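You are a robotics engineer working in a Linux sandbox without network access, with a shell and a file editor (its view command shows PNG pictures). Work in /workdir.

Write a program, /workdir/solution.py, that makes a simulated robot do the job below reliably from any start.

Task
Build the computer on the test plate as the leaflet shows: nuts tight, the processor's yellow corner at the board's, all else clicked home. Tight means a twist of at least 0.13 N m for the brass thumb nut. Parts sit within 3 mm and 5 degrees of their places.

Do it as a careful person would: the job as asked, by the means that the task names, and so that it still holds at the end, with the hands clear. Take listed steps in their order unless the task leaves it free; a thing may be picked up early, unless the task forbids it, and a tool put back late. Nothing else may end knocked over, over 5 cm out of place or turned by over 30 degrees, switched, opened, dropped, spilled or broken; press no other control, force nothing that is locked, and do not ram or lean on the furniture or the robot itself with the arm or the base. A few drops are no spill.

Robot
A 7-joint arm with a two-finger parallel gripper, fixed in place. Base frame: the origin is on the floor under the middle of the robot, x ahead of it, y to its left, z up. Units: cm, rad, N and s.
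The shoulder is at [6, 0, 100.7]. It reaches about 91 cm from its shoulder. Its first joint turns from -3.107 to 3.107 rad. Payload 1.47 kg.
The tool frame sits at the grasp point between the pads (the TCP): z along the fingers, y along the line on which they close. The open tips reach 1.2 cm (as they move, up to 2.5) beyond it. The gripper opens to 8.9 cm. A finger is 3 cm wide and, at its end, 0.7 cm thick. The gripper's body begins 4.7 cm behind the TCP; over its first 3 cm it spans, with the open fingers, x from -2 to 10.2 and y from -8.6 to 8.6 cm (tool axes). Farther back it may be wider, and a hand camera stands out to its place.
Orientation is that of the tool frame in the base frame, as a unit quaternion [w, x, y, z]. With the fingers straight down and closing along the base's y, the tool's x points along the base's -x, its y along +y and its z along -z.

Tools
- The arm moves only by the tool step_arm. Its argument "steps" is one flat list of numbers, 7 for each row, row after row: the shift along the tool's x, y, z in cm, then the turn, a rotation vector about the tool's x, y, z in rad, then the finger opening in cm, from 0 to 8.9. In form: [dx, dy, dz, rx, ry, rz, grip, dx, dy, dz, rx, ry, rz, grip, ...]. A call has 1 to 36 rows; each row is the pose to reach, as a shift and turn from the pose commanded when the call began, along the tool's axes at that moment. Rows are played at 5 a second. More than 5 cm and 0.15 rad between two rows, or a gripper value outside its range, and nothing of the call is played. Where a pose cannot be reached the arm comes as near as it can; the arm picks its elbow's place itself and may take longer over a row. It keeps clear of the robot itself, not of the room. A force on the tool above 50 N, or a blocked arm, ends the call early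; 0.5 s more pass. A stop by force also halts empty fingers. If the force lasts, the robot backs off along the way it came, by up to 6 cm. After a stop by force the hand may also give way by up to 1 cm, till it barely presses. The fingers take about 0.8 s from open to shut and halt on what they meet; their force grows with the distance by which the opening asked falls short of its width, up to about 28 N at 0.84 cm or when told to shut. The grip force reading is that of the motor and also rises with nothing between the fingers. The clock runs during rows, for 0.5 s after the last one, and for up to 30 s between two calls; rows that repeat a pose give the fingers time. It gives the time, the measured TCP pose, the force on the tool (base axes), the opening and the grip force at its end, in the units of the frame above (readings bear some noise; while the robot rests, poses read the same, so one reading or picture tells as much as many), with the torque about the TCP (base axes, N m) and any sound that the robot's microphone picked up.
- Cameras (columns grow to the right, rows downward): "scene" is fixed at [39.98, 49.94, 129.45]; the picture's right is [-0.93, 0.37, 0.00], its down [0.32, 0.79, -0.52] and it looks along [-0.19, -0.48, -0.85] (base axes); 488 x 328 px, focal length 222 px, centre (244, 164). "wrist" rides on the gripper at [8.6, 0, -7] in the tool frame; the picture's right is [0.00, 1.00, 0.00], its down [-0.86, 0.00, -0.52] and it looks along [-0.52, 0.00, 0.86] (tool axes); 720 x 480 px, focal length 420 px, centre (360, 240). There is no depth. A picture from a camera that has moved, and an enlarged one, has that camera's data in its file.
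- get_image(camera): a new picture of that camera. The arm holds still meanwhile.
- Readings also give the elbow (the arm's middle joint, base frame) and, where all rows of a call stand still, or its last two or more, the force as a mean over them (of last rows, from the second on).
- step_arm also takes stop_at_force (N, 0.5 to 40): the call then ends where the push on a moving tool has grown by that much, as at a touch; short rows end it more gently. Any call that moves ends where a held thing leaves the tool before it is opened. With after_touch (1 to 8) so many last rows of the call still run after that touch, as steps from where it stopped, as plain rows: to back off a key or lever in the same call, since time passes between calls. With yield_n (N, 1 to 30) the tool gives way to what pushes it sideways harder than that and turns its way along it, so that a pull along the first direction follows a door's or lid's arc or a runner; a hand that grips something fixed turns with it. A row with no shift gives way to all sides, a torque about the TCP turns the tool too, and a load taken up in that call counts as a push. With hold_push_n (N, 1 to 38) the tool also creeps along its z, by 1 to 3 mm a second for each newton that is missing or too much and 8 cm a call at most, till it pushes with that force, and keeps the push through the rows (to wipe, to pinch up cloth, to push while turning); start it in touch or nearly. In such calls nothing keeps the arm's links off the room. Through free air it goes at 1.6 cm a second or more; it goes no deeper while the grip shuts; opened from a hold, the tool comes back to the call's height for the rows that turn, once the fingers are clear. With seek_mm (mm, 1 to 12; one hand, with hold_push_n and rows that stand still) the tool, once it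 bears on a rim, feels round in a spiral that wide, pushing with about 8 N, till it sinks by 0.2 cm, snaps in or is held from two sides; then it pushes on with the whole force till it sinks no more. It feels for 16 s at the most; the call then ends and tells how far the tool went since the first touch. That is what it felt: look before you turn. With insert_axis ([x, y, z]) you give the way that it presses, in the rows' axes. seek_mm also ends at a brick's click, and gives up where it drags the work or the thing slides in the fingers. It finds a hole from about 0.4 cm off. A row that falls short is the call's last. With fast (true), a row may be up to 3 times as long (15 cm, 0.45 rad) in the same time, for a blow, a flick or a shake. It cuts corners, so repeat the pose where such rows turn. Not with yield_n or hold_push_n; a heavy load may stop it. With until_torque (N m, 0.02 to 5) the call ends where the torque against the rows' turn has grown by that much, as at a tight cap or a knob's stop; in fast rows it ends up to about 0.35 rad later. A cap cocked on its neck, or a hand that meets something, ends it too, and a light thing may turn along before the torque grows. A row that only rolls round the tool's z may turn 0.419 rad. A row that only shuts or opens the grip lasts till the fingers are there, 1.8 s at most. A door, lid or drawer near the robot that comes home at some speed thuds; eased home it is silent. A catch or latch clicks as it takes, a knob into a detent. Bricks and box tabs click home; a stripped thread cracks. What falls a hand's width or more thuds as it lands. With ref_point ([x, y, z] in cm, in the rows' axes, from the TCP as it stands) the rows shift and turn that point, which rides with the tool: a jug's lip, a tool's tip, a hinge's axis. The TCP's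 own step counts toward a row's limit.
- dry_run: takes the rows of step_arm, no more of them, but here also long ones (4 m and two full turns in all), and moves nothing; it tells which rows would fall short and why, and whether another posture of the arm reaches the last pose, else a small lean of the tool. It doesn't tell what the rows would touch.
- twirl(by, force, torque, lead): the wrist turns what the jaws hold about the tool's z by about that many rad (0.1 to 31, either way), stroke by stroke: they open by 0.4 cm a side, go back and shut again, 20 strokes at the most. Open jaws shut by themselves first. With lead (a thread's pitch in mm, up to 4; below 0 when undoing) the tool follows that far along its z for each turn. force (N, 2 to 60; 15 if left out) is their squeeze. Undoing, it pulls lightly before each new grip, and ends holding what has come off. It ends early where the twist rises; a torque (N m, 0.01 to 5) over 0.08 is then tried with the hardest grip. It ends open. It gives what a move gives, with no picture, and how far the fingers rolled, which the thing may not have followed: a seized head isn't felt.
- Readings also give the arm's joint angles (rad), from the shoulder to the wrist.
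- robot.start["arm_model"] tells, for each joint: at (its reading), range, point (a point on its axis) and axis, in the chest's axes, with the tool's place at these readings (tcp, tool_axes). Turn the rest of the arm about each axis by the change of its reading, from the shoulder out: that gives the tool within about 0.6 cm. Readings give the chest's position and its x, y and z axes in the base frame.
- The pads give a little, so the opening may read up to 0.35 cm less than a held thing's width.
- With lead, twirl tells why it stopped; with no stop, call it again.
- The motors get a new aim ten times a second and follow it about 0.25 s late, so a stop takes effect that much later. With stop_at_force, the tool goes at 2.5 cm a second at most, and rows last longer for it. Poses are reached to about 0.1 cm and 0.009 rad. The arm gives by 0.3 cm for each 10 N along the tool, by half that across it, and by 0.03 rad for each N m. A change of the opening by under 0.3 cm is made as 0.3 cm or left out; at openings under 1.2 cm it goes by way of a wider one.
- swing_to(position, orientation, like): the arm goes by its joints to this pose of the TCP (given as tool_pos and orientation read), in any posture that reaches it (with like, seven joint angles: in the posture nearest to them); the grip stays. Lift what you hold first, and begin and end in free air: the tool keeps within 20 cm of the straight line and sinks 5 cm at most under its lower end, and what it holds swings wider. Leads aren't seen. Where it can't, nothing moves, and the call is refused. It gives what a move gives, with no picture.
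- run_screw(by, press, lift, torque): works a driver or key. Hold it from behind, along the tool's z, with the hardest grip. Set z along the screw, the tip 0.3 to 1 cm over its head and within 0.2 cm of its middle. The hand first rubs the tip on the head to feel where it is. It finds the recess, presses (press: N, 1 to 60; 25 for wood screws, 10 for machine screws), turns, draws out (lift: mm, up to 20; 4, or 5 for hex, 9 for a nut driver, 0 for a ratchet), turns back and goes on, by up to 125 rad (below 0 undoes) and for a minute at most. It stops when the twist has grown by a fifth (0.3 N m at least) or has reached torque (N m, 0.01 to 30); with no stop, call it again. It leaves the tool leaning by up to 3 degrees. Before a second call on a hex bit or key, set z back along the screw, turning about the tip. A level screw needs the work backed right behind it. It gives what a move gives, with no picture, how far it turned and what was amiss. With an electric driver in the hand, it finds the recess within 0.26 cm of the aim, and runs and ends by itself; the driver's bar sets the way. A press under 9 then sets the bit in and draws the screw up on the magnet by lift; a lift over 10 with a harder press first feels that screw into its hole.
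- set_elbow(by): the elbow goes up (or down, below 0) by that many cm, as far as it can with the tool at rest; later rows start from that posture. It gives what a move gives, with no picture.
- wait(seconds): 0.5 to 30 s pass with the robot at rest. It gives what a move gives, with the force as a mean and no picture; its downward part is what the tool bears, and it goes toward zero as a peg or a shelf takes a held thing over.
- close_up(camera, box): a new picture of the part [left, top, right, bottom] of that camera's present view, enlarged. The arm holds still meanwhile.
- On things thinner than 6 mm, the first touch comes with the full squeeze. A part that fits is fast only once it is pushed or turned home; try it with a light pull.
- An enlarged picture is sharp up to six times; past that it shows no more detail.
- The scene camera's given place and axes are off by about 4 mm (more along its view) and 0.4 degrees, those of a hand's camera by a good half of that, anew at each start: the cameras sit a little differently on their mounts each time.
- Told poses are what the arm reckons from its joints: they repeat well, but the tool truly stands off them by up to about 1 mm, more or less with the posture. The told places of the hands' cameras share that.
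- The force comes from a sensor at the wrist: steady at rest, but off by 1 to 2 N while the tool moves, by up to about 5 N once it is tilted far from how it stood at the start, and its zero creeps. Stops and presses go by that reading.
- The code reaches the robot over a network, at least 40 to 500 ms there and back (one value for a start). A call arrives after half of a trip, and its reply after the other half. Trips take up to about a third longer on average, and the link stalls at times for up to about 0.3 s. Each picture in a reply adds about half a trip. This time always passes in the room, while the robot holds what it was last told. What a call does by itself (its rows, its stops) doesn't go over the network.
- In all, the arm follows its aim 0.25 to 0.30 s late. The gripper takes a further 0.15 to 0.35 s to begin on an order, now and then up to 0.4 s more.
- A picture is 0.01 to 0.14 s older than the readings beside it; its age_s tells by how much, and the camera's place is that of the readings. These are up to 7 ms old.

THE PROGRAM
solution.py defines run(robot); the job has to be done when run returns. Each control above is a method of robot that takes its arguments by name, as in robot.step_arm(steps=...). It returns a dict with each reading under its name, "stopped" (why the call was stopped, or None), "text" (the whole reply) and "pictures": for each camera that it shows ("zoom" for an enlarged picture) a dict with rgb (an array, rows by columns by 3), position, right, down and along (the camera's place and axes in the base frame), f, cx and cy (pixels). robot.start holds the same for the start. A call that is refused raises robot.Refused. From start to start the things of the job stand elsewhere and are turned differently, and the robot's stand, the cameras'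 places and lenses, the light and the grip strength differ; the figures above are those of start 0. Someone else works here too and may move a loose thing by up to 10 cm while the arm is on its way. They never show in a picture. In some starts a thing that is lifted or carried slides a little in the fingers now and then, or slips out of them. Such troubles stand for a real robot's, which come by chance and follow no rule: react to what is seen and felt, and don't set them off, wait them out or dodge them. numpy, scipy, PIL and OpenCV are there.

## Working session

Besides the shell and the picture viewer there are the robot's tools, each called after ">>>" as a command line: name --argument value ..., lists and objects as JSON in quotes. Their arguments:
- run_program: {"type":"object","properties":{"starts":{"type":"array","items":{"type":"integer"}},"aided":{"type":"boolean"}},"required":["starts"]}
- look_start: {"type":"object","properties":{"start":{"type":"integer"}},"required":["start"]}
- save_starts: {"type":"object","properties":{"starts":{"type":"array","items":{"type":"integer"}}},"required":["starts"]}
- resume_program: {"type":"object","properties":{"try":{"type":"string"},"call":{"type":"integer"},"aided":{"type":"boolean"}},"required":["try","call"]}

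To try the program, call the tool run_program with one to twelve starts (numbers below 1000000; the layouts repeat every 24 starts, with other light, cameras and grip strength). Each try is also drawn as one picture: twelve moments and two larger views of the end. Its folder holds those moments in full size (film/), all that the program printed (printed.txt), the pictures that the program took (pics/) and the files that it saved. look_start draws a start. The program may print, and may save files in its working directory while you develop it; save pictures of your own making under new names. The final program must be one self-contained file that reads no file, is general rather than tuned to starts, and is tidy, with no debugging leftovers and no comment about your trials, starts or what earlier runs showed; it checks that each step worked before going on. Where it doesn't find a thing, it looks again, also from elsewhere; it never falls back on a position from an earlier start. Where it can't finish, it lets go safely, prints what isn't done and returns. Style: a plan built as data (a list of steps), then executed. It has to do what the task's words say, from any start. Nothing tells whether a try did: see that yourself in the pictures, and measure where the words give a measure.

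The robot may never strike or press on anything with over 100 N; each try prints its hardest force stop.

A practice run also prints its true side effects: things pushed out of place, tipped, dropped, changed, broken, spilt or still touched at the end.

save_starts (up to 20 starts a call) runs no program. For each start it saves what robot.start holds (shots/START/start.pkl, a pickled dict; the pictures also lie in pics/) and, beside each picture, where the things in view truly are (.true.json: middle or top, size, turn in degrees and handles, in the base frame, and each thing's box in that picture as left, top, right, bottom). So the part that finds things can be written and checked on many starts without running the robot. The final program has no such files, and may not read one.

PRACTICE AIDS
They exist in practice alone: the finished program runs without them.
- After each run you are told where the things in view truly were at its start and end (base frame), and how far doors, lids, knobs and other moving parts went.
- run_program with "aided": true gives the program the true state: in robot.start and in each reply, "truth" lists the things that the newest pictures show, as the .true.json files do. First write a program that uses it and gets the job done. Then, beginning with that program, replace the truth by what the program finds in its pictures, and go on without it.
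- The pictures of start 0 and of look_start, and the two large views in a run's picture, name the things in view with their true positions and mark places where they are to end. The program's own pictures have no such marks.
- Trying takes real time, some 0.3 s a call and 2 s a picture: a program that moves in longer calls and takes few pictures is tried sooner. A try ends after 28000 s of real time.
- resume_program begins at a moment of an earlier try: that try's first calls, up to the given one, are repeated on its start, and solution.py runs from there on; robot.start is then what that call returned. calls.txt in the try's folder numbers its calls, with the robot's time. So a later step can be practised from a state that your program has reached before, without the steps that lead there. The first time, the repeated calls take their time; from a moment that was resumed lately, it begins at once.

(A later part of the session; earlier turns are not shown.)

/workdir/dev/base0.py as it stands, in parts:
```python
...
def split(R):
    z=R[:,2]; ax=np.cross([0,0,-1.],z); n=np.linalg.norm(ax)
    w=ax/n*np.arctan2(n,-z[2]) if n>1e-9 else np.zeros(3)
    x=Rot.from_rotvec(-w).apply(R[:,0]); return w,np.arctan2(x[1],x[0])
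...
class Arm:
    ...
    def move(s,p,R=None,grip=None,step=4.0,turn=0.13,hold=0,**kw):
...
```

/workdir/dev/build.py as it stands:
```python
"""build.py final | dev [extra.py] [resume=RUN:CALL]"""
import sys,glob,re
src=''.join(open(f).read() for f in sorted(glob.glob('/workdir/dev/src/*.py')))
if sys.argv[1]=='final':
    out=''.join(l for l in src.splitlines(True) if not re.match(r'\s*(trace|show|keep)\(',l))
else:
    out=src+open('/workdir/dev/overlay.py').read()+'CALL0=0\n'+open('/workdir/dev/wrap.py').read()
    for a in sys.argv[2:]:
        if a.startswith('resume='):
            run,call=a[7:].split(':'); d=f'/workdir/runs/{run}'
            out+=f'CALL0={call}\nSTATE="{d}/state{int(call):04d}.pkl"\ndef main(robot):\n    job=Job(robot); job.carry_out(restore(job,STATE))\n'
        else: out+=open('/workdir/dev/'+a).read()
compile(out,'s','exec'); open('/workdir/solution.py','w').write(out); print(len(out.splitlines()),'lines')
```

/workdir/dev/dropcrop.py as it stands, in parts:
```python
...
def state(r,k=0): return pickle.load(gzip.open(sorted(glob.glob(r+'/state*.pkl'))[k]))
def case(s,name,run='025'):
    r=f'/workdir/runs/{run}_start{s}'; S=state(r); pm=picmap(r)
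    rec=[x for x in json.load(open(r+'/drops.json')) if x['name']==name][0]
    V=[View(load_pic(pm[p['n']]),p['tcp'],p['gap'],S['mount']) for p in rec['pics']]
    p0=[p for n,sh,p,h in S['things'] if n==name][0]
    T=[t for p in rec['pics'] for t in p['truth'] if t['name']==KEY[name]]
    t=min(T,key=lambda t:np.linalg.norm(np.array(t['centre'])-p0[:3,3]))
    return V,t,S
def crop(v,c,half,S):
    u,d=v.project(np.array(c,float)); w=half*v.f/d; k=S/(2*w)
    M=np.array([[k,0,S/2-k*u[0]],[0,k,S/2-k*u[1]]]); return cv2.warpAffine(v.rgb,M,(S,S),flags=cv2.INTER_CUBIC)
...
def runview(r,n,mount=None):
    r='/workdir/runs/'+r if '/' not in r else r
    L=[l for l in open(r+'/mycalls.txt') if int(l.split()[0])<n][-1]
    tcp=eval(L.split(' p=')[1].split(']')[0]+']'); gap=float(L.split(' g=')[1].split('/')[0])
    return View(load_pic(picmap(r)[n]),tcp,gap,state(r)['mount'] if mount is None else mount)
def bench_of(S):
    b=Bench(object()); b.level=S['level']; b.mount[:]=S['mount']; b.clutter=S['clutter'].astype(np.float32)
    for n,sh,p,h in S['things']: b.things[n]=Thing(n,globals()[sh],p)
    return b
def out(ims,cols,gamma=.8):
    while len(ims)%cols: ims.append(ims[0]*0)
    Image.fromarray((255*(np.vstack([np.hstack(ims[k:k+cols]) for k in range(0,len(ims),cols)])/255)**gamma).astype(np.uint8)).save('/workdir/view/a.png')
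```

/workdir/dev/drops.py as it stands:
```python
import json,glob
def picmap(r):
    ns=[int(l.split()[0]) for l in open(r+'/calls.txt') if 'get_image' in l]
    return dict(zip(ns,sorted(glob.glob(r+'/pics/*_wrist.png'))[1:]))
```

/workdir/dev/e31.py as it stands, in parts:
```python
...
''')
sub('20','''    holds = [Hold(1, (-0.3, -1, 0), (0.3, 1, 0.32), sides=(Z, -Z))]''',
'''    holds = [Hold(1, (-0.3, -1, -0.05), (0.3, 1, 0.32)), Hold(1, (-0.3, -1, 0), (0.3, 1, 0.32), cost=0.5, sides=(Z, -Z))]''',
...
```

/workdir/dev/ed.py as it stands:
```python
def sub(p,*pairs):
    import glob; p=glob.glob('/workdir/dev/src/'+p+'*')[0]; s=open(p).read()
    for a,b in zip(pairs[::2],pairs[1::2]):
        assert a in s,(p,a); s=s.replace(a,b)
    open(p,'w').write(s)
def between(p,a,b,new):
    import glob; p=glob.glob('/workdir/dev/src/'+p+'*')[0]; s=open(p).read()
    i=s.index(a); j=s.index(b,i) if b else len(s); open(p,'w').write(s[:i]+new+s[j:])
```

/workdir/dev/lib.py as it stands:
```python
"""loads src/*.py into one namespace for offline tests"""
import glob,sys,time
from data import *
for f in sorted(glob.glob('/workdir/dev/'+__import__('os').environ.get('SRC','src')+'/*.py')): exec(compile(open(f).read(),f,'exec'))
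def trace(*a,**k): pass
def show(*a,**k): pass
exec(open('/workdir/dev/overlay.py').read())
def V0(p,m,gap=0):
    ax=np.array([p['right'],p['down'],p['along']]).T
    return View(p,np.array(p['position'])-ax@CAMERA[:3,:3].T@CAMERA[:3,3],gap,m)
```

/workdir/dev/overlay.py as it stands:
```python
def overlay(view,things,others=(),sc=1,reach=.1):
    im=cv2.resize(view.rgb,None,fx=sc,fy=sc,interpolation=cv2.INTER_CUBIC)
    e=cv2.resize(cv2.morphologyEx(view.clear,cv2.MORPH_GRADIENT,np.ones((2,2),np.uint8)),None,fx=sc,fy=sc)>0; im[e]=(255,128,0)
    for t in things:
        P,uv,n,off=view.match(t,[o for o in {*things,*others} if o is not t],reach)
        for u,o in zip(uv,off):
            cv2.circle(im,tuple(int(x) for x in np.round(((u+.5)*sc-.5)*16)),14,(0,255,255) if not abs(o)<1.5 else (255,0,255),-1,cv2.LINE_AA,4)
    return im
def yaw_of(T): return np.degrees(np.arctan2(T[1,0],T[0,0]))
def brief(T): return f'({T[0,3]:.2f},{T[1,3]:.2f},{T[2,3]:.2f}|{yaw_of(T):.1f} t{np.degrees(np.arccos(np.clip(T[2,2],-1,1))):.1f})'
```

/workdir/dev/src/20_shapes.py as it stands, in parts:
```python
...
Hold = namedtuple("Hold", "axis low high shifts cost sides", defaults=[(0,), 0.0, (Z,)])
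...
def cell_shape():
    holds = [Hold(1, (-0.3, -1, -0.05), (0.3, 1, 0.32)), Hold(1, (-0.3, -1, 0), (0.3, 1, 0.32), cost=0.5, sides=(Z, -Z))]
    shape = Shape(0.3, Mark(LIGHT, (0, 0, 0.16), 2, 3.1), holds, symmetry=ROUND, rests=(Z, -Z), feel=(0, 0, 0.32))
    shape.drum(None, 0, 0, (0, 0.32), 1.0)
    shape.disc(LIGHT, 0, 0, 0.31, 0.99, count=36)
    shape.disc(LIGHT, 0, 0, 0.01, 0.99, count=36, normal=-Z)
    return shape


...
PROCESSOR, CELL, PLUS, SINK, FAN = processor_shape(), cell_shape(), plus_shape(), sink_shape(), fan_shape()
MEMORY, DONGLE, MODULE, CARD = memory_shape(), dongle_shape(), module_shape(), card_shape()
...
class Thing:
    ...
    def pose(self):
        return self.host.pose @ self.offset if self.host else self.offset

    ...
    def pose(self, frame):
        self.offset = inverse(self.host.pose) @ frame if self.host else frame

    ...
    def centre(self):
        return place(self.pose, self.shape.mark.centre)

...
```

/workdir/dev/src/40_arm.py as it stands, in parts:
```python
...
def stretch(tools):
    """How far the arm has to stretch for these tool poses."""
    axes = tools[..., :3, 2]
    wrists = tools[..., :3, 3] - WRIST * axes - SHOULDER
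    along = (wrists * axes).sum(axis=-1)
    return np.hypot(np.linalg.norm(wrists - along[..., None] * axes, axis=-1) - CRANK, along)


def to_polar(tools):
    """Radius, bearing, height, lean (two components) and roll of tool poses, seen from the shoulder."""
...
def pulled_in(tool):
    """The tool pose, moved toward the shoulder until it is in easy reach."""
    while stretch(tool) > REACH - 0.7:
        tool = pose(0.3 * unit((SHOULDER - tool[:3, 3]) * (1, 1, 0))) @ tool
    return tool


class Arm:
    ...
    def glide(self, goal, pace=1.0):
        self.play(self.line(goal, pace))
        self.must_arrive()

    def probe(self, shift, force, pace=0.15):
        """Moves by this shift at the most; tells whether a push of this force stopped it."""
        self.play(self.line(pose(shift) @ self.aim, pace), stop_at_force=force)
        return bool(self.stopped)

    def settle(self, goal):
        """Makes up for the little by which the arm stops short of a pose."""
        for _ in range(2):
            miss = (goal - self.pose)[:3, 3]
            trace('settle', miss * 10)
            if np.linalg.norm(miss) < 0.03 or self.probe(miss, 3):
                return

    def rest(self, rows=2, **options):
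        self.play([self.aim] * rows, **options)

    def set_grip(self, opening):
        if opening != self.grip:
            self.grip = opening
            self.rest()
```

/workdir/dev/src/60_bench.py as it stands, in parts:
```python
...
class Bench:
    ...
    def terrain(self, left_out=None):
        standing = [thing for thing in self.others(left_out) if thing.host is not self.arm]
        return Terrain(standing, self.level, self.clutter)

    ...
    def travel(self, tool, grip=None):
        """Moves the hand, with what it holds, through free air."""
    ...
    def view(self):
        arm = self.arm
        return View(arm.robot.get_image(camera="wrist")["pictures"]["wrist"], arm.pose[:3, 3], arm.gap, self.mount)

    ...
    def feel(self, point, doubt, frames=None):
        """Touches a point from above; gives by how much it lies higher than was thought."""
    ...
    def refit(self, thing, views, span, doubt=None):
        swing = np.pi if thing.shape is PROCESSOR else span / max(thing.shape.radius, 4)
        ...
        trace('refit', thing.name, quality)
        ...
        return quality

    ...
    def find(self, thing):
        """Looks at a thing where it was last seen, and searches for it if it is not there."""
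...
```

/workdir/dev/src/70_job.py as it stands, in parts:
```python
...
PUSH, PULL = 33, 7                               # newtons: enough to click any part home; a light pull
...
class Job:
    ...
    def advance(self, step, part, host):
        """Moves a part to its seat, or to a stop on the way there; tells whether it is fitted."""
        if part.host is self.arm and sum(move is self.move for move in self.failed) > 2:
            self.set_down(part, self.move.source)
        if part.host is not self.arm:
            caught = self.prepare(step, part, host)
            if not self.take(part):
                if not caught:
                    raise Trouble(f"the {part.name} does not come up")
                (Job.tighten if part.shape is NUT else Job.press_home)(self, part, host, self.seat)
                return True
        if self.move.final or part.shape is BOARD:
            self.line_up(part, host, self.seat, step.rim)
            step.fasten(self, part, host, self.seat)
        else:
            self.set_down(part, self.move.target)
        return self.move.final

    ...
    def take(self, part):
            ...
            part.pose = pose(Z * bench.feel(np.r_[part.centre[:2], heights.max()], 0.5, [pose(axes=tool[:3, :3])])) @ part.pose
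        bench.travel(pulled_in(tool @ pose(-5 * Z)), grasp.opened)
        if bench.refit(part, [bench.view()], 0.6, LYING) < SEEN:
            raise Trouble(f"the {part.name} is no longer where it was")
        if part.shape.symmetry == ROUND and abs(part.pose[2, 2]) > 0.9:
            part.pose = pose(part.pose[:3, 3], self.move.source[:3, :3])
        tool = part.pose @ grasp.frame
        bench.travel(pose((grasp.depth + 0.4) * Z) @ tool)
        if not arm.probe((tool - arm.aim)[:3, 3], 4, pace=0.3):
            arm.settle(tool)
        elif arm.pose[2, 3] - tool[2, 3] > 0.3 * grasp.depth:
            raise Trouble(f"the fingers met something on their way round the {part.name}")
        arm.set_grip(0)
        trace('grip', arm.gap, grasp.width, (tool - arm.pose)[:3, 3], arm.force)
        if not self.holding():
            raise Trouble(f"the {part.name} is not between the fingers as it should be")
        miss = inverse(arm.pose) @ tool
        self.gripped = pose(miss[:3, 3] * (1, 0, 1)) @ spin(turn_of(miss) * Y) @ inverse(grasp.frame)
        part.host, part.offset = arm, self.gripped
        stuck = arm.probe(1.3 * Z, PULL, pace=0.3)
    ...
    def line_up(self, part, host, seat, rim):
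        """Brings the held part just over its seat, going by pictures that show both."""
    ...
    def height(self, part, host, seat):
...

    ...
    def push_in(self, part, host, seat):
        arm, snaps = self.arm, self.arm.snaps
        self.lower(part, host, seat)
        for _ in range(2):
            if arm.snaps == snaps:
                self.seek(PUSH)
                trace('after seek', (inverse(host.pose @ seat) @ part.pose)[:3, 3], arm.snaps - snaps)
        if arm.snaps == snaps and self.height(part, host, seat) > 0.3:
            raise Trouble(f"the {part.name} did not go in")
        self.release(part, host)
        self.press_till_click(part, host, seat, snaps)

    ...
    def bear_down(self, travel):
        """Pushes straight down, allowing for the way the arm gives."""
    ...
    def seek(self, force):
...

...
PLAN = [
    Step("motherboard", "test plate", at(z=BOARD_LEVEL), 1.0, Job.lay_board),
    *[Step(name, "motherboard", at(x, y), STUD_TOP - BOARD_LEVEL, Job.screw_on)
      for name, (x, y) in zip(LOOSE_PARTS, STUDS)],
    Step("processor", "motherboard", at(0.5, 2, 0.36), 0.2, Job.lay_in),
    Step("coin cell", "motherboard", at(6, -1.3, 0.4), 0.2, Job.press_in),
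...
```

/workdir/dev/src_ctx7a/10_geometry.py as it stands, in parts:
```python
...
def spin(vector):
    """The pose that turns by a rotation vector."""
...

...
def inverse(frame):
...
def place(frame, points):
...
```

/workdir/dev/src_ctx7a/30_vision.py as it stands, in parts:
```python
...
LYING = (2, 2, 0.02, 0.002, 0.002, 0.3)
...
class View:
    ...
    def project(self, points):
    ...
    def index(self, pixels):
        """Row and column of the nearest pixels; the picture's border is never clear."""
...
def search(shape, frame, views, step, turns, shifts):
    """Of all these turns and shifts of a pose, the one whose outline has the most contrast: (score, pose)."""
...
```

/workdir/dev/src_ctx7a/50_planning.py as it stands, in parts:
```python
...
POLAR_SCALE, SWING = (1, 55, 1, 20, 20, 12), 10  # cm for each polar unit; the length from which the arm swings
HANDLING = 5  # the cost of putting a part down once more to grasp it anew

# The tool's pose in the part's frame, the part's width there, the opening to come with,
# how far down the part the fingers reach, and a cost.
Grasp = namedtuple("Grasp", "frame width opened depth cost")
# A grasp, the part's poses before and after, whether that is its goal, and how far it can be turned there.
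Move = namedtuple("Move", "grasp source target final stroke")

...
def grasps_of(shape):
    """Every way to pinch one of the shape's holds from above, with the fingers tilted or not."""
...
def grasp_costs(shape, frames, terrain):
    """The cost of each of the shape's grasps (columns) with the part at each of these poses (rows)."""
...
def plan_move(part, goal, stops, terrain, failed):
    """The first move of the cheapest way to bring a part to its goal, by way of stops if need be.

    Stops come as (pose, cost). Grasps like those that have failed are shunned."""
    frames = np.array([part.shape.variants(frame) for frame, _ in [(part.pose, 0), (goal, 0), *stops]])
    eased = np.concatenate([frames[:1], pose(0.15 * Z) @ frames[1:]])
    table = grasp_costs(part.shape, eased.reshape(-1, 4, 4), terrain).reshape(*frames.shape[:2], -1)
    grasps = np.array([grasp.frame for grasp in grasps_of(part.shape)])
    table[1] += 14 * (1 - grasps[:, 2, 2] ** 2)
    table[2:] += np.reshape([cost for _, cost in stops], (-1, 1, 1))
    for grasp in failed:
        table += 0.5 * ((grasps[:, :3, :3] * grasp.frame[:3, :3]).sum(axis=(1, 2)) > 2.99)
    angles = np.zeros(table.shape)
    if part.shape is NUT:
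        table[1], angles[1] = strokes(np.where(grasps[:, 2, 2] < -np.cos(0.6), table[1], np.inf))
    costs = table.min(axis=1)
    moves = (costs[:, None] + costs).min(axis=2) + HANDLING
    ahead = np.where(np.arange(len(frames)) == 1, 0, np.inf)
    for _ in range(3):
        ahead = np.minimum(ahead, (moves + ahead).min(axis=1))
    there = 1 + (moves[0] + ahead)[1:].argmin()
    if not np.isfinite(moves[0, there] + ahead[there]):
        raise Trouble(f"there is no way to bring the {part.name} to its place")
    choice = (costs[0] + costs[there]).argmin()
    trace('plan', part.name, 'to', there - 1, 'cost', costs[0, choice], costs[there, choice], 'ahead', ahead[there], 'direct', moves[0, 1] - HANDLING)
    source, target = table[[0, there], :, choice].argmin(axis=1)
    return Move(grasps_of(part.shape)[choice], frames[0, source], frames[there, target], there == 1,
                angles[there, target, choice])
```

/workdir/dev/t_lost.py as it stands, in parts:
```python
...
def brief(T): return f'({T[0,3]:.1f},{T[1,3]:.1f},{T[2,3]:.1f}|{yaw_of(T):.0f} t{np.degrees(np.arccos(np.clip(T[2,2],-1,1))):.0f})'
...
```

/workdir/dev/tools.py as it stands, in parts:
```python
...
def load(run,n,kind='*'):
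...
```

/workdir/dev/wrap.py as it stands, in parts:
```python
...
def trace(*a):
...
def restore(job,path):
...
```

```bash
cd /workdir/dev; cat vm.py; ls ../runs/031_start4 | head -80 | tr '\n' ' '; ls ../runs/031_start4/film; cat > t_v.py <<'EOF'
from dropcrop import *
r=sys.argv[1]; c=np.array(eval(sys.argv[2])); half=float(sys.argv[3]); lo,hi=int(sys.argv[4]),int(sys.argv[5])
pm=picmap('/workdir/runs/'+r); ims=[]
for n in sorted(pm):
    if lo<=n<=hi:
        v=runview(r,n); u,d=v.project(c)
        if v.clear[v.index(u)] and d<45: im=crop(v,c,half,240); cv2.putText(im,str(n),(3,15),0,.5,(255,255,0)); ims.append(im)
out(ims[:15],5)
EOF
python3 t_v.py 031_start4 "(60,16.7,76.7)" 5 590 760
```

```text
import sys,glob
from PIL import Image, ImageDraw
# usage: vm.py cols scale run:n[tag] ...
cols,sc=int(sys.argv[1]),float(sys.argv[2]); fs=[]
for a in sys.argv[3:]:
    if ':' in a: run,a=a.split(':')
    n=''.join(c for c in a if c.isdigit()); tag=a[len(n):]
    fs+=sorted(glob.glob(f'/workdir/runs/{run}/v{int(n):04d}_{tag}*.jpg'))[:1]
w,h=int(720*sc),int(480*sc)
M=Image.new('RGB',(w*cols,h*((len(fs)+cols-1)//cols)))
for i,f in enumerate(fs):
    im=Image.open(f).convert('RGB').resize((w,h),Image.LANCZOS)
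    ImageDraw.Draw(im).text((3,3),f[14:-4],fill=(255,255,0)); M.paste(im,(w*(i%cols),h*(i//cols)))
M.save('/workdir/view/a.png'); print(len(fs),M.size)
calls.txt film film.png log.txt mycalls.txt pics printed.txt solution.py state0058.pkl state0093.pkl state0158.pkl state0301.pkl state0365.pkl state0518.pkl v0058_near.jpg v0058_survey.jpg v0062_refit.jpg v0065_refit.jpg v0068_refit.jpg v0078_hover.jpg v0080_hover.jpg v0093_refit.jpg v0097_refit.jpg v0101_refit.jpg v0113_confirm.jpg v0113_hover.jpg v0115_confirm.jpg v0115_hover.jpg v0158_confirm.jpg v0158_refit.jpg v0162_refit.jpg v0166_refit.jpg v0167_trouble.jpg v0173_refit.jpg v0196_found.jpg v0197_FOUND.jpg v0200_refit.jpg v0212_confirm.jpg v0212_hover.jpg v0214_confirm.jpg v0214_hover.jpg v0301_confirm.jpg v0301_refit.jpg v0305_refit.jpg v0308_refit.jpg v0320_confirm.jpg v0320_hover.jpg v0322_confirm.jpg v0322_hover.jpg v0365_confirm.jpg v0365_refit.jpg v0370_refit.jpg v0375_refit.jpg v0387_confirm.jpg v0387_hover.jpg v0389_confirm.jpg v0389_hover.jpg v0518_confirm.jpg v0518_refit.jpg v0522_refit.jpg v0532_refit.jpg v0539_trouble.jpg v0545_refit.jpg v0567_found.jpg v0568_FOUND.jpg v0578_refit.jpg v0588_trouble.jpg v0594_refit.jpg v0614_found.jpg v0623_found.jpg v0645_found.jpg v0658_found.jpg v0696_found.jpg v0707_found.jpg v0745_found.jpg v0758_found.jpg v0759_trouble.jpg v0764_refit.jpg v0784_found.jpg v0793_found.jpg 00_0s.png
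01_65s.png
02_108s.png
03_208s.png
04_297s.png
05_411s.png
06_566s.png
07_777s.png
08_1013s.png
09_1252s.png
10_1483s.png
11_1723s.png
```

View /workdir/view/a.png

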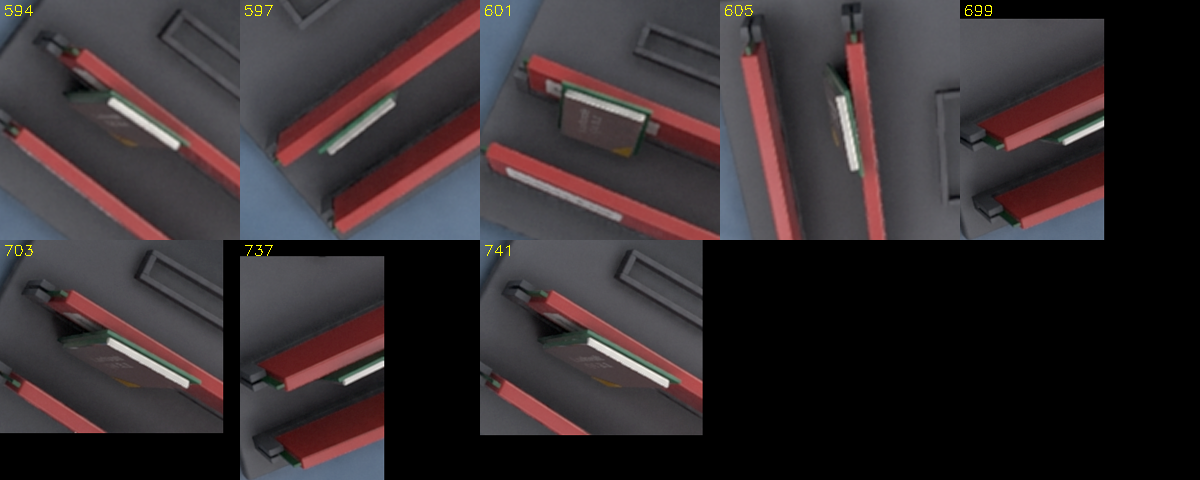

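```bash
cd /workdir/dev; cat lost.sh; ls ../runs | sed 's/_start/ /' | awk '{a[$1]=a[$1]" "$2} END{for(k in a) print k, a[k]}' | sort | tail -22; for d in ../runs/03[01]_*; do grep -E "TROUBLE.*(left the tool|slipped)" $d/log.txt | sed "s|^|$(basename $d) |; s/the arm was stopped.*//" | cut -c1-70; grep -E "\] held " $d/log.txt | python3 -c "
import sys,re
for l in sys.stdin:
    m=re.search(r'held (.*?) [-\d.]+ \[([^]]*)\]',l); v=[float(x) for x in m.group(2).split()]
    if abs(v[2])>.2: print('    slide',l.split()[0],m.group(1),v)
" | awk 'NR%2==0'; done
```

```text
python3 t_lost.py nut cell processor dongle > /tmp/o1 2>&1 & python3 t_lost.py memory card power sink fan > /tmp/o2 2>&1; wait; if grep -q Traceback /tmp/o1 /tmp/o2; then tail -n 8 /tmp/o1 /tmp/o2; else sort -k4,4 -k3,3 /tmp/o1 /tmp/o2; fi
009  10
010  10
011  10
012  10
013  10
014  10
016  58 59
017  48 49 50 52 54 55 56 61 64 65 69 71
018  10
019  0 10 5
020  10
021  0 10 5
022  0 10 5
023  2 7
024  1 17 18 2 23 3 7 8
025  11 12 18 4 9
026  0 10 12 3
027  2
028  2
029  0 1 18 3 8
030  0 1 10 12 18 3
031  1 2 4 5 6 7 8 9
    slide [817 power module [0.07, 0.01, -0.23]
    slide [848 graphics card [0.0, 0.01, 1.09]
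030_start10 [295 584] TROUBLE fourth nut 
030_start12 [305 642] TROUBLE fourth nut 
030_start3 [231 459] TROUBLE third nut 
030_start3 [263 505] TROUBLE third nut 
030_start3 [671 1254] TROUBLE fan 
030_start3 [794 1445] TROUBLE dongle 
    slide [80 motherboard [-0.16, -0.02, 0.3]
    slide [710 fan [0.03, 0.01, 0.59]
    slide [990 graphics card [-0.03, 0.01, 0.39]
031_start4 [587 1156] TROUBLE processor 
    slide [80 motherboard [0.04, -0.01, 0.41]
031_start5 [113 209] TROUBLE first nut 
    slide [597 first memory module [0.09, 0.02, -0.22]
    slide [589 first memory module [0.04, -0.01, -0.3]
031_start7 [73 163] TROUBLE motherboard 
031_start7 [511 1009] TROUBLE processor 
    slide [121 motherboard [0.05, -0.02, 0.29]
    slide [626 first memory module [0.08, 0.0, -0.34]
```

```bash
cd /workdir/runs; for d in 01[89]_* 02[0-46-9]_* 03*; do [ -f $d/log.txt ] || continue; n=$(grep -cE "\] (plan|move) " $d/log.txt); L=$(grep -E "left the tool|thud" $d/log.txt | grep '   !' | awk '{print substr($1,2)}' | tr '\n' ' '); m=$(grep -E "SEATED.*(memory|card)" $d/log.txt | wc -l); if [ -n "$L" ]; then for c in $L; do p=$(awk -v c=$c '{n=substr($1,2)+0; if(n<=c && $3=="plan") s=$4" "$5} END{print s}' $d/log.txt); echo -n "$d:$c($p) "; done; echo; fi; t=$((t+m)); done; echo total memory/card seated $t
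```

```text
022_start10:450(fan to) 
022_start5:78(motherboard to) 
024_start3:320(fourth nut) 
024_start8:325(third nut) 
026_start0:113(graphics card) 026_start0:400(coin cell) 026_start0:440(processor to) 
026_start10:175(graphics card) 026_start10:351(dongle to) 026_start10:414(coin cell) 
026_start3:76(motherboard to) 026_start3:100(motherboard to) 026_start3:463(dongle to) 026_start3:604(processor to) 026_start3:605(processor to) 
029_start1:567(coin cell) 029_start1:854(power module) 029_start1:1024(power module) 029_start1:1198(power module) 029_start1:1292(power module) 
029_start3:576(fan to) 029_start3:804(dongle to) 
029_start8:819(dongle to) 
030_start0:493(processor to) 
030_start10:295(fourth nut) 
030_start12:305(fourth nut) 
030_start18:587(processor to) 
030_start3:231(third nut) 030_start3:263(third nut) 030_start3:567(coin cell) 030_start3:671(fan to) 030_start3:794(dongle to) 
031_start4:541(processor to) 031_start4:587(processor to) 
031_start5:113(first nut) 
031_start7:73(motherboard to) 031_start7:474(processor to) 031_start7:511(processor to) 
total memory/card seated 55
```

```bash
cd /workdir/dev; cat > x_thin.py <<'EOF'
def main(robot):
    job=Job(robot); restore(job,STATE); arm,bench=job.arm,job.bench
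    for name,offs in (('processor',(-.05,-.1,-.15,-.2,-.25,-.1,-.15,-.05,0,0,.03)),('coin cell',(-.1,-.05,0,.03,.06,.09))):
      part=bench.things[name]; step=[s for s in PLAN if s.part==name][0]
      bench.find(part)
      m=plan_move(part,bench.things[step.host].pose@step.seat,[],bench.terrain(part),[]); g=m.grasp; part.pose=m.source
      tool=part.pose@g.frame; top=place(part.pose,part.shape.outline)[:,2].max()
      part.pose=pose(Z*bench.feel(np.r_[part.centre[:2],top],.5,[pose(axes=tool[:3,:3])]))@part.pose; z=part.pose[2,3]
      for off in offs:
        bench.travel(pulled_in(part.pose@g.frame@pose(-5*Z)),g.opened)
        q=bench.refit(part,[bench.view()],.6,LYING)
        if q<.6: print(name,'lost'); break
        if part.shape is CELL: part.pose=pose(part.pose[:3,3],m.source[:3,:3])
        part.pose=pose(Z*(z-part.pose[2,3]))@part.pose
        tool=part.pose@g.frame; bench.travel(pose(.7*Z)@tool); aim=pose(off*Z)@tool
        if not arm.probe((aim-arm.aim)[:3,3],4,.3): arm.settle(aim)
        d0=(inverse(tool)@arm.pose)[:3,3]*(1,1,-1); f0=arm.force
        arm.set_grip(0); d1=(arm.pose-tool)[2,3]; g1=arm.gap; f1=arm.force-f0
        arm.probe(1*Z,7,.3); g2=arm.gap
        print(name,'depth %.2f'%g.depth,off,d0,'after %.2f'%d1,'gap',g1,g2,'dF',f1)
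        if g2<1: break
        arm.probe(-1.3*Z,2,.1); arm.set_grip(g.opened); arm.glide(pose(Z)@arm.aim)
EOF
python3 build.py dev resume=031_start9:58 x_thin.py; ls ../runs/031_start{9,2,7}/state*|head -60 | tr '\n' ' '
```

```text
1868 lines
../runs/031_start2/state0061.pkl ../runs/031_start2/state0100.pkl ../runs/031_start2/state0164.pkl ../runs/031_start2/state0228.pkl ../runs/031_start2/state0357.pkl ../runs/031_start2/state0463.pkl ../runs/031_start2/state0498.pkl ../runs/031_start2/state0541.pkl ../runs/031_start2/state0572.pkl ../runs/031_start2/state0603.pkl ../runs/031_start2/state0634.pkl ../runs/031_start2/state0665.pkl ../runs/031_start2/state0696.pkl ../runs/031_start2/state0766.pkl ../runs/031_start2/state0797.pkl ../runs/031_start7/state0058.pkl ../runs/031_start7/state0136.pkl ../runs/031_start7/state0198.pkl ../runs/031_start7/state0327.pkl ../runs/031_start7/state0389.pkl ../runs/031_start7/state0451.pkl ../runs/031_start7/state0567.pkl ../runs/031_start7/state0610.pkl ../runs/031_start7/state0641.pkl ../runs/031_start7/state0671.pkl ../runs/031_start7/state0702.pkl ../runs/031_start7/state0732.pkl ../runs/031_start7/state0764.pkl ../runs/031_start7/state0818.pkl ../runs/031_start7/state0860.pkl ../runs/031_start9/state0057.pkl ../runs/031_start9/state0096.pkl ../runs/031_start9/state0158.pkl ../runs/031_start9/state0305.pkl ../runs/031_start9/state0369.pkl ../runs/031_start9/state0433.pkl ../runs/031_start9/state0468.pkl ../runs/031_start9/state0511.pkl ../runs/031_start9/state0542.pkl ../runs/031_start9/state0573.pkl ../runs/031_start9/state0605.pkl ../runs/031_start9/state0636.pkl ../runs/031_start9/state0666.pkl ../runs/031_start9/state0740.pkl ../runs/031_start9/state0770.pkl 
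```

```bash
cd /workdir/dev; python3 build.py dev resume=031_start9:57 x_thin.py; sed -n 55,60p ../runs/031_start9/calls.txt | cut -c1-100
```

```text
1868 lines
55 98.0 s step_arm
56 98.7 s step_arm
57 98.8 s get_image
58 130.2 s step_arm
59 133.7 s swing_to
60 134.4 s step_arm
```

>>> resume_program --try "031_start9" --call 57 --aided true

```text
start 9: the program ran to its end; ended at 103 s after 4 calls; force stops 0; side effects: none; picture: runs/032_start9/film.png
truly, at the start (base frame, cm): test plate middle [63.5, 32.6, 75.5], turned -82.0 degrees; motherboard middle [64.8, 61.9, 78.1], turned -88.0 degrees; processor middle [58.0, -3.3, 76.0], turned -89.0 degrees; brass thumb nut middle [48.6, 54.5, 75.0], turned -87.0 degrees; brass thumb nut middle [45.0, 39.2, 75.0], turned 46.0 degrees; brass thumb nut middle [43.4, 35.0, 75.0], turned -167.0 degrees; brass thumb nut middle [45.1, 25.2, 75.0], turned -102.0 degrees; coin cell middle [64.0, -3.2, 76.0], turned -89.0 degrees; heat sink middle [47.5, 11.4, 75.5], turned 82.0 degrees; processor fan middle [45.8, -3.9, 74.7], turned 121.0 degrees; red memory module middle [57.1, 7.7, 76.4], turned -89.0 degrees; red memory module middle [61.1, 7.7, 76.4], turned -89.0 degrees; yellow power module middle [82.9, 5.8, 74.6], turned -18.0 degrees; purple licence dongle middle [69.7, -3.1, 76.9], turned -89.0 degrees; blue graphics card middle [69.1, 7.9, 77.7], turned -179.0 degrees; parts holder middle [63.3, 4.6, 75.3], turned -89.0 degrees
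truly, at the end (base frame, cm): test plate middle [63.5, 32.6, 75.5], turned -82.0 degrees; processor middle [58.0, -3.3, 76.0], turned -89.0 degrees; coin cell middle [64.0, -3.2, 76.0], turned -89.0 degrees; heat sink middle [47.5, 11.4, 75.5], turned 82.0 degrees; processor fan middle [45.8, -3.9, 74.7], turned 121.0 degrees; red memory module middle [57.1, 7.7, 76.4], turned -89.0 degrees; red memory module middle [61.1, 7.7, 76.4], turned -89.0 degrees; yellow power module middle [82.9, 5.8, 74.6], turned -18.0 degrees; purple licence dongle middle [69.7, -3.1, 76.9], turned -89.0 degrees; blue graphics card middle [69.1, 7.9, 77.7], turned -179.0 degrees; fuse pack middle [53.8, -14.7, 74.9], turned -94.0 degrees; parts holder middle [63.3, 4.6, 75.3], turned -89.0 degrees; relay middle [47.1, -14.9, 75.1], turned -87.0 degrees; sensor pack middle [60.5, -14.7, 75.1], turned -88.0 degrees; bulb pack middle [67.2, -14.7, 75.0], turned -92.0 degrees; spares box inner wall middle [59.6, -23.3, 74.1], turned to 0.0 degrees (shut 90.0, open 0.0)
truly, parts that move: spares box inner wall turns from 90 (shut) to 0 (open) degrees: 0 at the start, 0 to 0 on the way, 0 at the end
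Traceback (most recent call last):
  File "solution.py", line 1839, in run
    try: main(PX)
         ~~~~^^^^
  File "solution.py", line 1852, in main
    m=plan_move(part,bench.things[step.host].pose@step.seat,[],bench.terrain(part),[]); g=m.grasp; part.pose=m.source
  File "solution.py", line 1101, in plan_move
    raise Trouble(f"there is no way to bring the {part.name} to its place")
<run_path>.Trouble: there is no way to bring the processor to its place

end 103.1
```

```bash
cd /workdir/dev; sed -i 's/plan_move(part,bench.things\[step.host\].pose@step.seat,/plan_move(part,part.pose,/' x_thin.py; python3 build.py dev resume=031_start9:57 x_thin.py
```

```text
1868 lines
```

>>> resume_program --try "031_start9" --call 57 --aided true

```text
start 9: the program ran to its end; ended at 395 s after 231 calls; force stops 0; side effects: none; picture: runs/033_start9/film.png
truly, at the start (base frame, cm): test plate middle [63.5, 32.6, 75.5], turned -82.0 degrees; motherboard middle [64.8, 61.9, 78.1], turned -88.0 degrees; processor middle [58.0, -3.3, 76.0], turned -89.0 degrees; brass thumb nut middle [48.6, 54.5, 75.0], turned -87.0 degrees; brass thumb nut middle [45.0, 39.2, 75.0], turned 46.0 degrees; brass thumb nut middle [43.4, 35.0, 75.0], turned -167.0 degrees; brass thumb nut middle [45.1, 25.2, 75.0], turned -102.0 degrees; coin cell middle [64.0, -3.2, 76.0], turned -89.0 degrees; heat sink middle [47.5, 11.4, 75.5], turned 82.0 degrees; processor fan middle [45.8, -3.9, 74.7], turned 121.0 degrees; red memory module middle [57.1, 7.7, 76.4], turned -89.0 degrees; red memory module middle [61.1, 7.7, 76.4], turned -89.0 degrees; yellow power module middle [82.9, 5.8, 74.6], turned -18.0 degrees; purple licence dongle middle [69.7, -3.1,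 76.9], turned -89.0 degrees; blue graphics card middle [69.1, 7.9, 77.7], turned -179.0 degrees; parts holder middle [63.3, 4.6, 75.3], turned -89.0 degrees
truly, at the end (base frame, cm): test plate middle [63.5, 32.6, 75.5], turned -82.0 degrees; processor middle [57.9, -3.4, 76.0], turned -91.0 degrees; coin cell middle [64.0, -3.1, 76.0], turned -90.0 degrees; heat sink middle [47.5, 11.4, 75.5], turned 82.0 degrees; processor fan middle [45.8, -3.9, 74.7], turned 121.0 degrees; red memory module middle [57.1, 7.7, 76.4], turned -89.0 degrees; red memory module middle [61.1, 7.7, 76.4], turned -89.0 degrees; purple licence dongle middle [69.7, -3.1, 76.9], turned -89.0 degrees; blue graphics card middle [69.0, 7.9, 77.7], turned -179.0 degrees; parts holder middle [63.3, 4.6, 75.3], turned -89.0 degrees; bulb pack middle [67.2, -14.7, 75.0], turned -92.0 degrees; sensor pack middle [60.5, -14.7, 75.1], turned -88.0 degrees; encoder middle [73.9, -14.7, 75.2], turned -85.0 degrees; fuse pack middle [53.8, -14.7, 74.9], turned -94.0 degrees; relay middle [47.1, -14.9, 75.1], turned -87.0 degrees; spares box inner wall middle [59.6, -23.3, 74.1], turned to 0.0 degrees (shut 90.0, open 0.0)
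truly, parts that move: spares box inner wall turns from 90 (shut) to 0 (open) degrees: 0 at the start, 0 to 0 on the way, 0 at the end
processor depth 0.28 -0.05 [-0.    0.08 -0.08] after -0.04 gap 3.31 3.31 dF [ 0.08 -0.3   0.43]
processor depth 0.28 -0.1 [-0.02 -0.03 -0.09] after -0.03 gap 3.29 3.29 dF [ 0.09 -0.01  1.08]
processor depth 0.28 -0.15 [ 0.01  0.02 -0.17] after -0.04 gap 3.29 3.29 dF [0.42 0.05 1.42]
processor depth 0.28 -0.2 [-0.04  0.   -0.25] after -0.06 gap 3.29 3.29 dF [-0.11 -0.22  2.31]
processor depth 0.28 -0.25 [ 0.03 -0.02 -0.25] after -0.08 gap 3.29 3.29 dF [-0.62  0.2   3.14]
processor depth 0.28 -0.1 [ 0.07 -0.06 -0.13] after -0.04 gap 3.29 3.29 dF [0.17 0.16 1.41]
processor depth 0.28 -0.15 [-0.01  0.04 -0.24] after -0.06 gap 3.29 3.29 dF [-0.31  0.28  2.09]
processor depth 0.28 -0.05 [ 0.02 -0.02 -0.05] after -0.03 gap 3.29 3.29 dF [ 0.32  0.26 -0.12]
processor depth 0.28 0 [-0.03  0.    0.02] after 0.03 gap 3.29 3.29 dF [-0.15  0.14  0.29]
processor depth 0.28 0 [-0.03 -0.02 -0.08] after -0.04 gap 3.31 3.31 dF [0.04 0.19 0.33]
processor depth 0.28 0.03 [0.07 0.02 0.09] after 0.22 gap 0.0 0.0 dF [-0.12 -0.05  2.23]
coin cell depth 0.37 -0.1 [-0.07 -0.   -0.1 ] after -0.09 gap 1.99 1.99 dF [-0.13  0.12  0.1 ]
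coin cell depth 0.37 -0.05 [0.02 0.02 0.01] after 0.01 gap 1.97 1.97 dF [0.02 0.09 0.17]
coin cell depth 0.37 0 [-0.05  0.02 -0.03] after -0.03 gap 1.99 1.99 dF [ 0.11 -0.11 -0.3 ]
coin cell depth 0.37 0.03 [0.03 0.   0.14] after 0.15 gap 1.97 1.97 dF [-0.08 -0.33  0.21]
coin cell depth 0.37 0.06 [-0.01  0.    0.08] after 0.08 gap 1.97 1.97 dF [ 0.21 -0.03  0.15]
coin cell depth 0.37 0.09 [-0.02 -0.02  0.08] after 0.11 gap 1.97 1.97 dF [-0.23  0.24  0.31]
end 395.4
```

```bash
cd /workdir/dev; python3 - <<'EOF'
import glob,re,numpy as np
first=[];second=[];fin=[]
for f in glob.glob('../runs/031_*/log.txt'):
    k=0
    for l in open(f):
        if '] settle' in l:
            v=[float(x)/10 for x in l.split('settle [')[1].split(']')[0].split()]
            (first if k==0 else second).append(v); k+=1
        elif '] grip' in l:
            k=0; fin.append([float(x) for x in l.split('[')[2].split(']')[0].split()])
for n,a in (('first',first),('second',second),('final',fin)):
    a=np.array(a); print(n,len(a),a.mean(0).round(3),a.std(0).round(3),np.percentile(a[:,2],[2,10,50,90,98]).round(2))
EOF
grep -h "aside" ../runs/031_*/log.txt | python3 -c "
import sys,numpy as np
a=np.array([[float(x) for x in l.split('aside [')[1].split(']')[0].split()] for l in sys.stdin]); print(len(a),a.std(0),np.percentile(np.hypot(a[:,0],a[:,1]),[50,90,99,100]))"; grep -hE "lowered|after seek|pushed|SEATED|plan " ../runs/031_*/log.txt | awk '/plan /{p=$4" "$5; if(p~/card|memory/) printf "\n%s: ",p; next} p~/card|memory/{ $1="";$2=""; gsub(/\] \[.*/,"]"); printf "%s |",$0}' | sed 's/lowered True/L/g; s/after seek/S/g; s/SEATED.*//; s/  */ /g'
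```

```text
first 116 [-0.003 -0.005  0.002] [0.033 0.024 0.04 ] [-0.06 -0.04  0.    0.05  0.07]
second 97 [ 0.002 -0.    -0.011] [0.039 0.037 0.045] [-0.1  -0.07 -0.    0.05  0.07]
final 117 [-0.001 -0.001 -0.006] [0.042 0.043 0.058] [-0.18 -0.07 -0.01  0.05  0.09]
457 [0.20605508 0.17618634 0.        ] [0.15033296 0.380814   1.00190012 1.23004065]

second memory: L [-0.03 -0.01 0.27] | S [-0.03 0.01 0.12] 1 | 
first memory: L [-0. -0.02 0.18] | S [-0.02 0.02 0.03] 1 | 
second memory: L [ 0.01 -0.02 -0.08] | S [-0.01 -0.01 -0.2 ] 1 | 
first memory: L [-0.01 0.01 -0.06] | S [-0.06 -0. -0.17] 1 | 
graphics card: L [-0.02 -0.05 0.14] | S [ 0.04 -0.05 -0.02] 1 | 
second memory: L [-0. -0.02 0.33] | S [ 0.03 -0.05 0.17] 1 | 
first memory: L [-0.01 0.02 0.33] | S [-0.04 -0. 0.13] 1 | 
graphics card: L [-0. -0. 0.27] | S [-0.14 0.05 -0.02] 1 | 
second memory: L [-0.06 -0. 0.31] | S [-0.03 -0.02 0.16] 1 | 
first memory: L [-0.01 0.02 0.38] | S [-0.02 -0.01 0.2 ] 1 | 
graphics card: L [-0.02 0.06 0.08] | S [ 0.09 0.04 -0.06] 1 | 
second memory: L [-0.02 -0. 0.32] | S [-0.02 -0.01 0.15] 1 | 
first memory: L [0.02 0.02 0.36] | S [-0.03 0.01 0.16] 1 | 
graphics card: L [0.01 0.01 0.13] | S [-0.03 0.03 0.08] 0 | S [0.05 0.01 0.09] 0 | pushed False [-10.2 -4.2 18.9] 8 | 
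second memory: L [ 0.01 -0.01 0.12] | S [ 0.03 -0.02 -0.03] 1 | 
first memory: L [ 0.02 -0.02 0.15] | S [0.01 0.01 0.02] 1 | 
graphics card: L [-0.01 -0.07 0.13] | S [0.07 0.04 0.11] 0 | S [-0.05 -0.08 0.08] 0 | pushed False [ 1.9 -1. 14.7] 7 | pushed False [-4.8 -1.3 19.6] 7 |
graphics card: L [-0.03 -0.01 0.07] | S [0.05 0.06 0.05] 0 | S [ 0.06 0.01 -0.12] 1 | 
second memory: L [-0.02 0.04 0.44] | S [-0.04 0.02 0.23] 1 | 
first memory: L [-0.01 -0.03 0.41] | S [-0.06 -0.03 0.26] 1 | 
graphics card: L [ 0.06 -0. 0.09] | S [-0.15 0.05 -0.03] 1 | 
```

```bash
cd /workdir/dev; cat > e33.py <<'EOF'
from ed import *
sub('70','''        if not arm.probe((tool - arm.aim)[:3, 3], 4, pace=0.3):
            arm.settle(tool)
        elif arm.pose[2, 3] - tool[2, 3] > 0.3 * grasp.depth:
''','''        lowest = tool[:3, 3] - max(0.38 - grasp.depth, 0) * Z
        if arm.probe(lowest - arm.aim[:3, 3], 4, pace=0.3) and arm.pose[2, 3] - tool[2, 3] > 0.3 * grasp.depth:
''',
'''        for _ in range(2):
            if arm.snaps == snaps:
                self.seek(PUSH)
                trace('after seek', (inverse(host.pose @ seat) @ part.pose)[:3, 3], arm.snaps - snaps)
''','''        for _ in range(2):
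            if arm.snaps == snaps:
                self.seek(PUSH)
                trace('after seek', (inverse(host.pose @ seat) @ part.pose)[:3, 3], arm.snaps - snaps)
            if arm.snaps == snaps and self.height(part, host, seat) < 0.3:
                self.bear_down(0.3)
''')
between('40','    def settle(','    def rest(','')
sub('20','''    holds = [Hold(1, (-0.3, -1, -0.05), (0.3, 1, 0.32)), Hold(1, (-0.3, -1, 0), (0.3, 1, 0.32), cost=0.5, sides=(Z, -Z))]''',
'''    holds = [Hold(1, (-0.3, -1, 0), (0.3, 1, 0.32), sides=(Z, -Z))]''')
EOF
python3 e33.py; cat > t_card.py <<'EOF'
from dropcrop import *
r='/workdir/runs/031_start1'; S=state(r,-1); b=bench_of(S)
part=b.things['graphics card']; goal=b.things['motherboard'].pose@PLAN[-1].seat
for name,f in (('src',part.pose),('goal',goal)):
    print(name,brief(f))
    for lean in (0,4,8):
        rows=[]
        for g in grasps_of(CARD):
            t=f@spin(Y*np.radians(lean))@g.frame
            rows.append((max(stretch(t),stretch(pose(2*Z)@t)),*to_polar(t)[[0,3,4,5]],g.frame[1,3]))
        print(lean,np.array(sorted(rows)[:2]).round(2))
EOF
python3 t_card.py; grep -o "q=\[[^]]*\]" ../runs/03*/mycalls.txt | sed 's/.*q=\[//; s/\]//' | awk '{print $4}' | sort -n | head -3; python3 - <<'EOF'
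import pickle,glob
s=pickle.load(open(glob.glob('/workdir/shots/0/start.pkl')[0],'rb'))
for j in (s['arm_model']['joints'] if 'joints' in s['arm_model'] else s['arm_model'].items()): print(j)
EOF
```

```text
src (78.12,7.26,74.92|-179.3 t0.1)
0 [[64.46 72.16  0.35 -0.04 -1.67 -0.96]
 [64.46 72.16  0.35 -0.04  1.47 -0.96]]
4 [[62.36 71.7   0.34 -0.1  -1.66 -0.96]
 [62.36 71.7   0.34 -0.1   1.48 -0.96]]
8 [[60.22 71.    0.17 -0.15 -1.63  1.63]
 [60.22 70.99  0.2  -0.15  1.52  1.67]]
goal (75.68,28.53,76.63|-171.7 t0.2)
0 [[65.06 75.02  0.85 -0.22  1.32 -0.58]
 [65.06 75.02  0.85 -0.22  1.32 -0.56]]
4 [[63.33 73.94  0.67 -0.21 -1.77  2.05]
 [63.33 73.94  0.67 -0.21  1.38  2.05]]
8 [[61.47 73.49  0.57 -0.26 -1.75  1.96]
 [61.47 73.49  0.57 -0.26  1.39  1.96]]
0.45
0.46
0.48
('at', [1.07512, 0.07086, 0.00262, 1.71671, -0.00017, 1.35385, -2.06315])
('range', [[-3.05433, 3.05433], [-2.02458, 2.05949], [-3.05433, 3.05433], [-0.05236, 3.15905], [-3.05433, 3.05433], [-1.65806, 3.10669], [-3.05433, 3.05433]])
('point', [[6.0, 0.0, 0.0], [6.0, 0.0, 0.0], [6.99, 1.82, 29.23], [9.47, 6.44, 28.85], [26.08, 37.37, 29.06], [26.08, 37.37, 29.06], [29.68, 44.07, 19.36]])
('axis', [[0.0, 0.0, 1.0], [-0.8796, 0.4756, 0.0], [0.0337, 0.0623, 0.9975], [-0.8809, 0.4733, 0.0002], [0.4622, 0.8603, -0.2151], [-0.8809, 0.4732, 0.0], [0.0001, 0.0001, -1.0]])
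('slides', [False, False, False, False, False, False, False])
('tcp', [29.68, 44.07, 4.38])
('tool_axes', [[-1.0, 0.0006, -0.0001], [0.0006, 1.0, 0.0001], [0.0001, 0.0001, -1.0]])
```

```bash
cd /workdir; python3 - <<'EOF'
import glob,json,os
import numpy as np
rows=[]
for d in glob.glob('shots/*'):
    s=int(os.path.basename(d)); T={}
    for f in glob.glob(d+'/pics/*.true.json'):
        j=json.load(open(f)); L=j if isinstance(j,list) else j.get('things',j)
        for t in L: T[t['name']]=t
    p=T.get('test plate'); c=T.get('blue graphics card')
    if not p: continue
    key=[k for k in p if k in('centre','middle')][0]; yaw=[p[k] for k in p if k in('yaw','turn','turned')][0]
    a=np.radians(yaw); R=np.array([[np.cos(a),-np.sin(a)],[np.sin(a),np.cos(a)]]); g=np.array(p[key][:2])+R@(-7.2,1.2)-(6,0)
    rel=(yaw-np.degrees(np.arctan2(g[1],g[0]))+90)%180-90
    out=f'{s%24:2d} {s:4d} plate {p[key][:2]} {yaw:.0f} card goal r={np.hypot(*g):.1f} rel={rel:.0f}'
    if c:
        g=np.array(c[key][:2])-(6,0); y=[c[k] for k in c if k in('yaw','turn','turned')][0]; out+=f' src r={np.hypot(*g):.1f} rel={(y-np.degrees(np.arctan2(g[1],g[0]))+90)%180-90:.0f}'
    rows.append(out)
print('\n'.join(sorted(rows)))
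EOF
```

```text
 0    0 plate [64.4, 27.6] -91 card goal r=69.1 rel=59 src r=67.0 rel=-9
 0 1008 plate [64.4, 27.6] -91 card goal r=69.1 rel=59 src r=67.0 rel=-9
 1    1 plate [68.6, 28.5] -173 card goal r=75.4 rel=-15 src r=72.1 rel=-6
 1 1009 plate [68.6, 28.5] -173 card goal r=75.4 rel=-15 src r=72.1 rel=-6
 2    2 plate [59.1, 32.8] 90 card goal r=57.9 rel=64 src r=64.5 rel=-16
 2 1010 plate [59.1, 32.8] 90 card goal r=57.9 rel=64 src r=64.5 rel=-16
 3    3 plate [61.0, 36.5] 173 card goal r=70.9 rel=-36 src r=64.3 rel=-12
 3 1011 plate [61.0, 36.5] 173 card goal r=70.9 rel=-36 src r=64.3 rel=-12
 4    4 plate [59.4, 38.7] -177 card goal r=71.5 rel=-29 src r=64.0 rel=-17
 5    5 plate [59.1, 27.2] -97 card goal r=64.9 rel=51 src r=62.6 rel=-1
 6    6 plate [67.0, -0.7] -133 card goal r=66.9 rel=44 src r=58.3 rel=-20
 7    7 plate [61.6, 32.5] -90 card goal r=69.3 rel=55 src r=68.4 rel=-2
 8    8 plate [67.5, 25.9] 2 card goal r=60.5 rel=-24 src r=66.3 rel=-8
 9    9 plate [63.5, 32.6] -82 card goal r=70.1 rel=63 src r=63.6 rel=-6
10   10 plate [51.3, 30.0] -89 card goal r=59.5 rel=52 src r=60.3 rel=-11
11   11 plate [49.9, 36.4] -85 card goal r=62.3 rel=51 src r=53.3 rel=-15
12   12 plate [58.8, 25.8] -88 card goal r=63.1 rel=60 src r=61.6 rel=1
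13   13 plate [54.7, 43.8] 177 card goal r=70.0 rel=-40 src r=59.1 rel=-19
14   14 plate [58.0, 26.2] -88 card goal r=62.6 rel=60 src r=64.4 rel=-7
15   15 plate [54.6, 40.3] -90 card goal r=68.8 rel=46 src r=56.2 rel=-20
16   16 plate [63.6, 22.4] -175 card goal r=68.5 rel=-14 src r=63.8 rel=1
16 1000 plate [63.6, 22.4] -175 card goal r=68.5 rel=-14 src r=63.8 rel=1
17   17 plate [47.9, 32.9] -96 card goal r=59.3 rel=42 src r=53.8 rel=-18
17 1001 plate [47.9, 32.9] -96 card goal r=59.3 rel=42 src r=53.8 rel=-18
18   18 plate [67.4, 34.3] -87 card goal r=74.8 rel=59 src r=71.1 rel=-0
18 1002 plate [67.4, 34.3] -87 card goal r=74.8 rel=59 src r=71.1 rel=-0
19   19 plate [65.6, 24.0] -91 card goal r=68.4 rel=62 src r=69.6 rel=-11
19 1003 plate [65.6, 24.0] -91 card goal r=68.4 rel=62 src r=69.6 rel=-11
20   20 plate [53.3, 43.2] -101 card goal r=70.6 rel=34 src r=60.6 rel=-28
20 1004 plate [53.3, 43.2] -101 card goal r=70.6 rel=34 src r=60.6 rel=-28
21   21 plate [68.5, 34.1] -89 card goal r=75.8 rel=58 src r=68.7 rel=-11
21 1005 plate [68.5, 34.1] -89 card goal r=75.8 rel=58 src r=68.7 rel=-11
22   22 plate [61.0, 32.9] -98 card goal r=69.7 rel=47 src r=62.0 rel=-10
22 1006 plate [61.0, 32.9] -98 card goal r=69.7 rel=47 src r=62.0 rel=-10
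23   23 plate [53.7, 42.5] 99 card goal r=59.2 rel=63 src r=58.2 rel=-17
23 1007 plate [53.7, 42.5] 99 card goal r=59.2 rel=63 src r=58.2 rel=-17
```

```bash
cd /workdir/dev; cat > e34.py <<'EOF'
from ed import *
sub('50','''# A grasp, the part's poses before and after, whether that is its goal, and how far it can be turned there.
Move = namedtuple("Move", "grasp source target final stroke")''',
'''# A grasp, the part's poses before and after, whether that is its goal, how it leans on going in,
# and how far it can be turned there.
Move = namedtuple("Move", "grasp source target final lean stroke")''',
'''    table = grasp_costs(part.shape, eased''','''    leans = np.array([spin(Y * angle) for angle in ((0, SLOT_PLAY, -SLOT_PLAY) if part.shape is CARD else (0,))])
    lean = leans[(grasp_costs(part.shape, eased[1, 0] @ leans, terrain).min(axis=1) + 100 * abs(leans[:, 0, 2])).argmin()]
    eased[1] = eased[1] @ lean
    table = grasp_costs(part.shape, eased''',
'''there == 1,
                angles''','''there == 1, lean,
                angles''',
'''HANDLING = 5  # the cost of putting a part down once more to grasp it anew
''','''HANDLING = 5      # the cost of putting a part down once more to grasp it anew
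SLOT_PLAY = 0.09  # how far the card may lean in its slot, where the arm would not reach it upright
''')
sub('70','self.line_up(part, host, self.seat, step.rim)','self.line_up(part, host, self.seat @ self.move.lean, step.rim)')
EOF
python3 e34.py; ls ../runs/031_start1/state* | tail -1; c=$(ls ../runs/031_start1/state* | tail -1 | sed 's/.*state0*//; s/.pkl//'); python3 build.py dev resume=031_start1:$c
```

```text
../runs/031_start1/state0846.pkl
1844 lines
```

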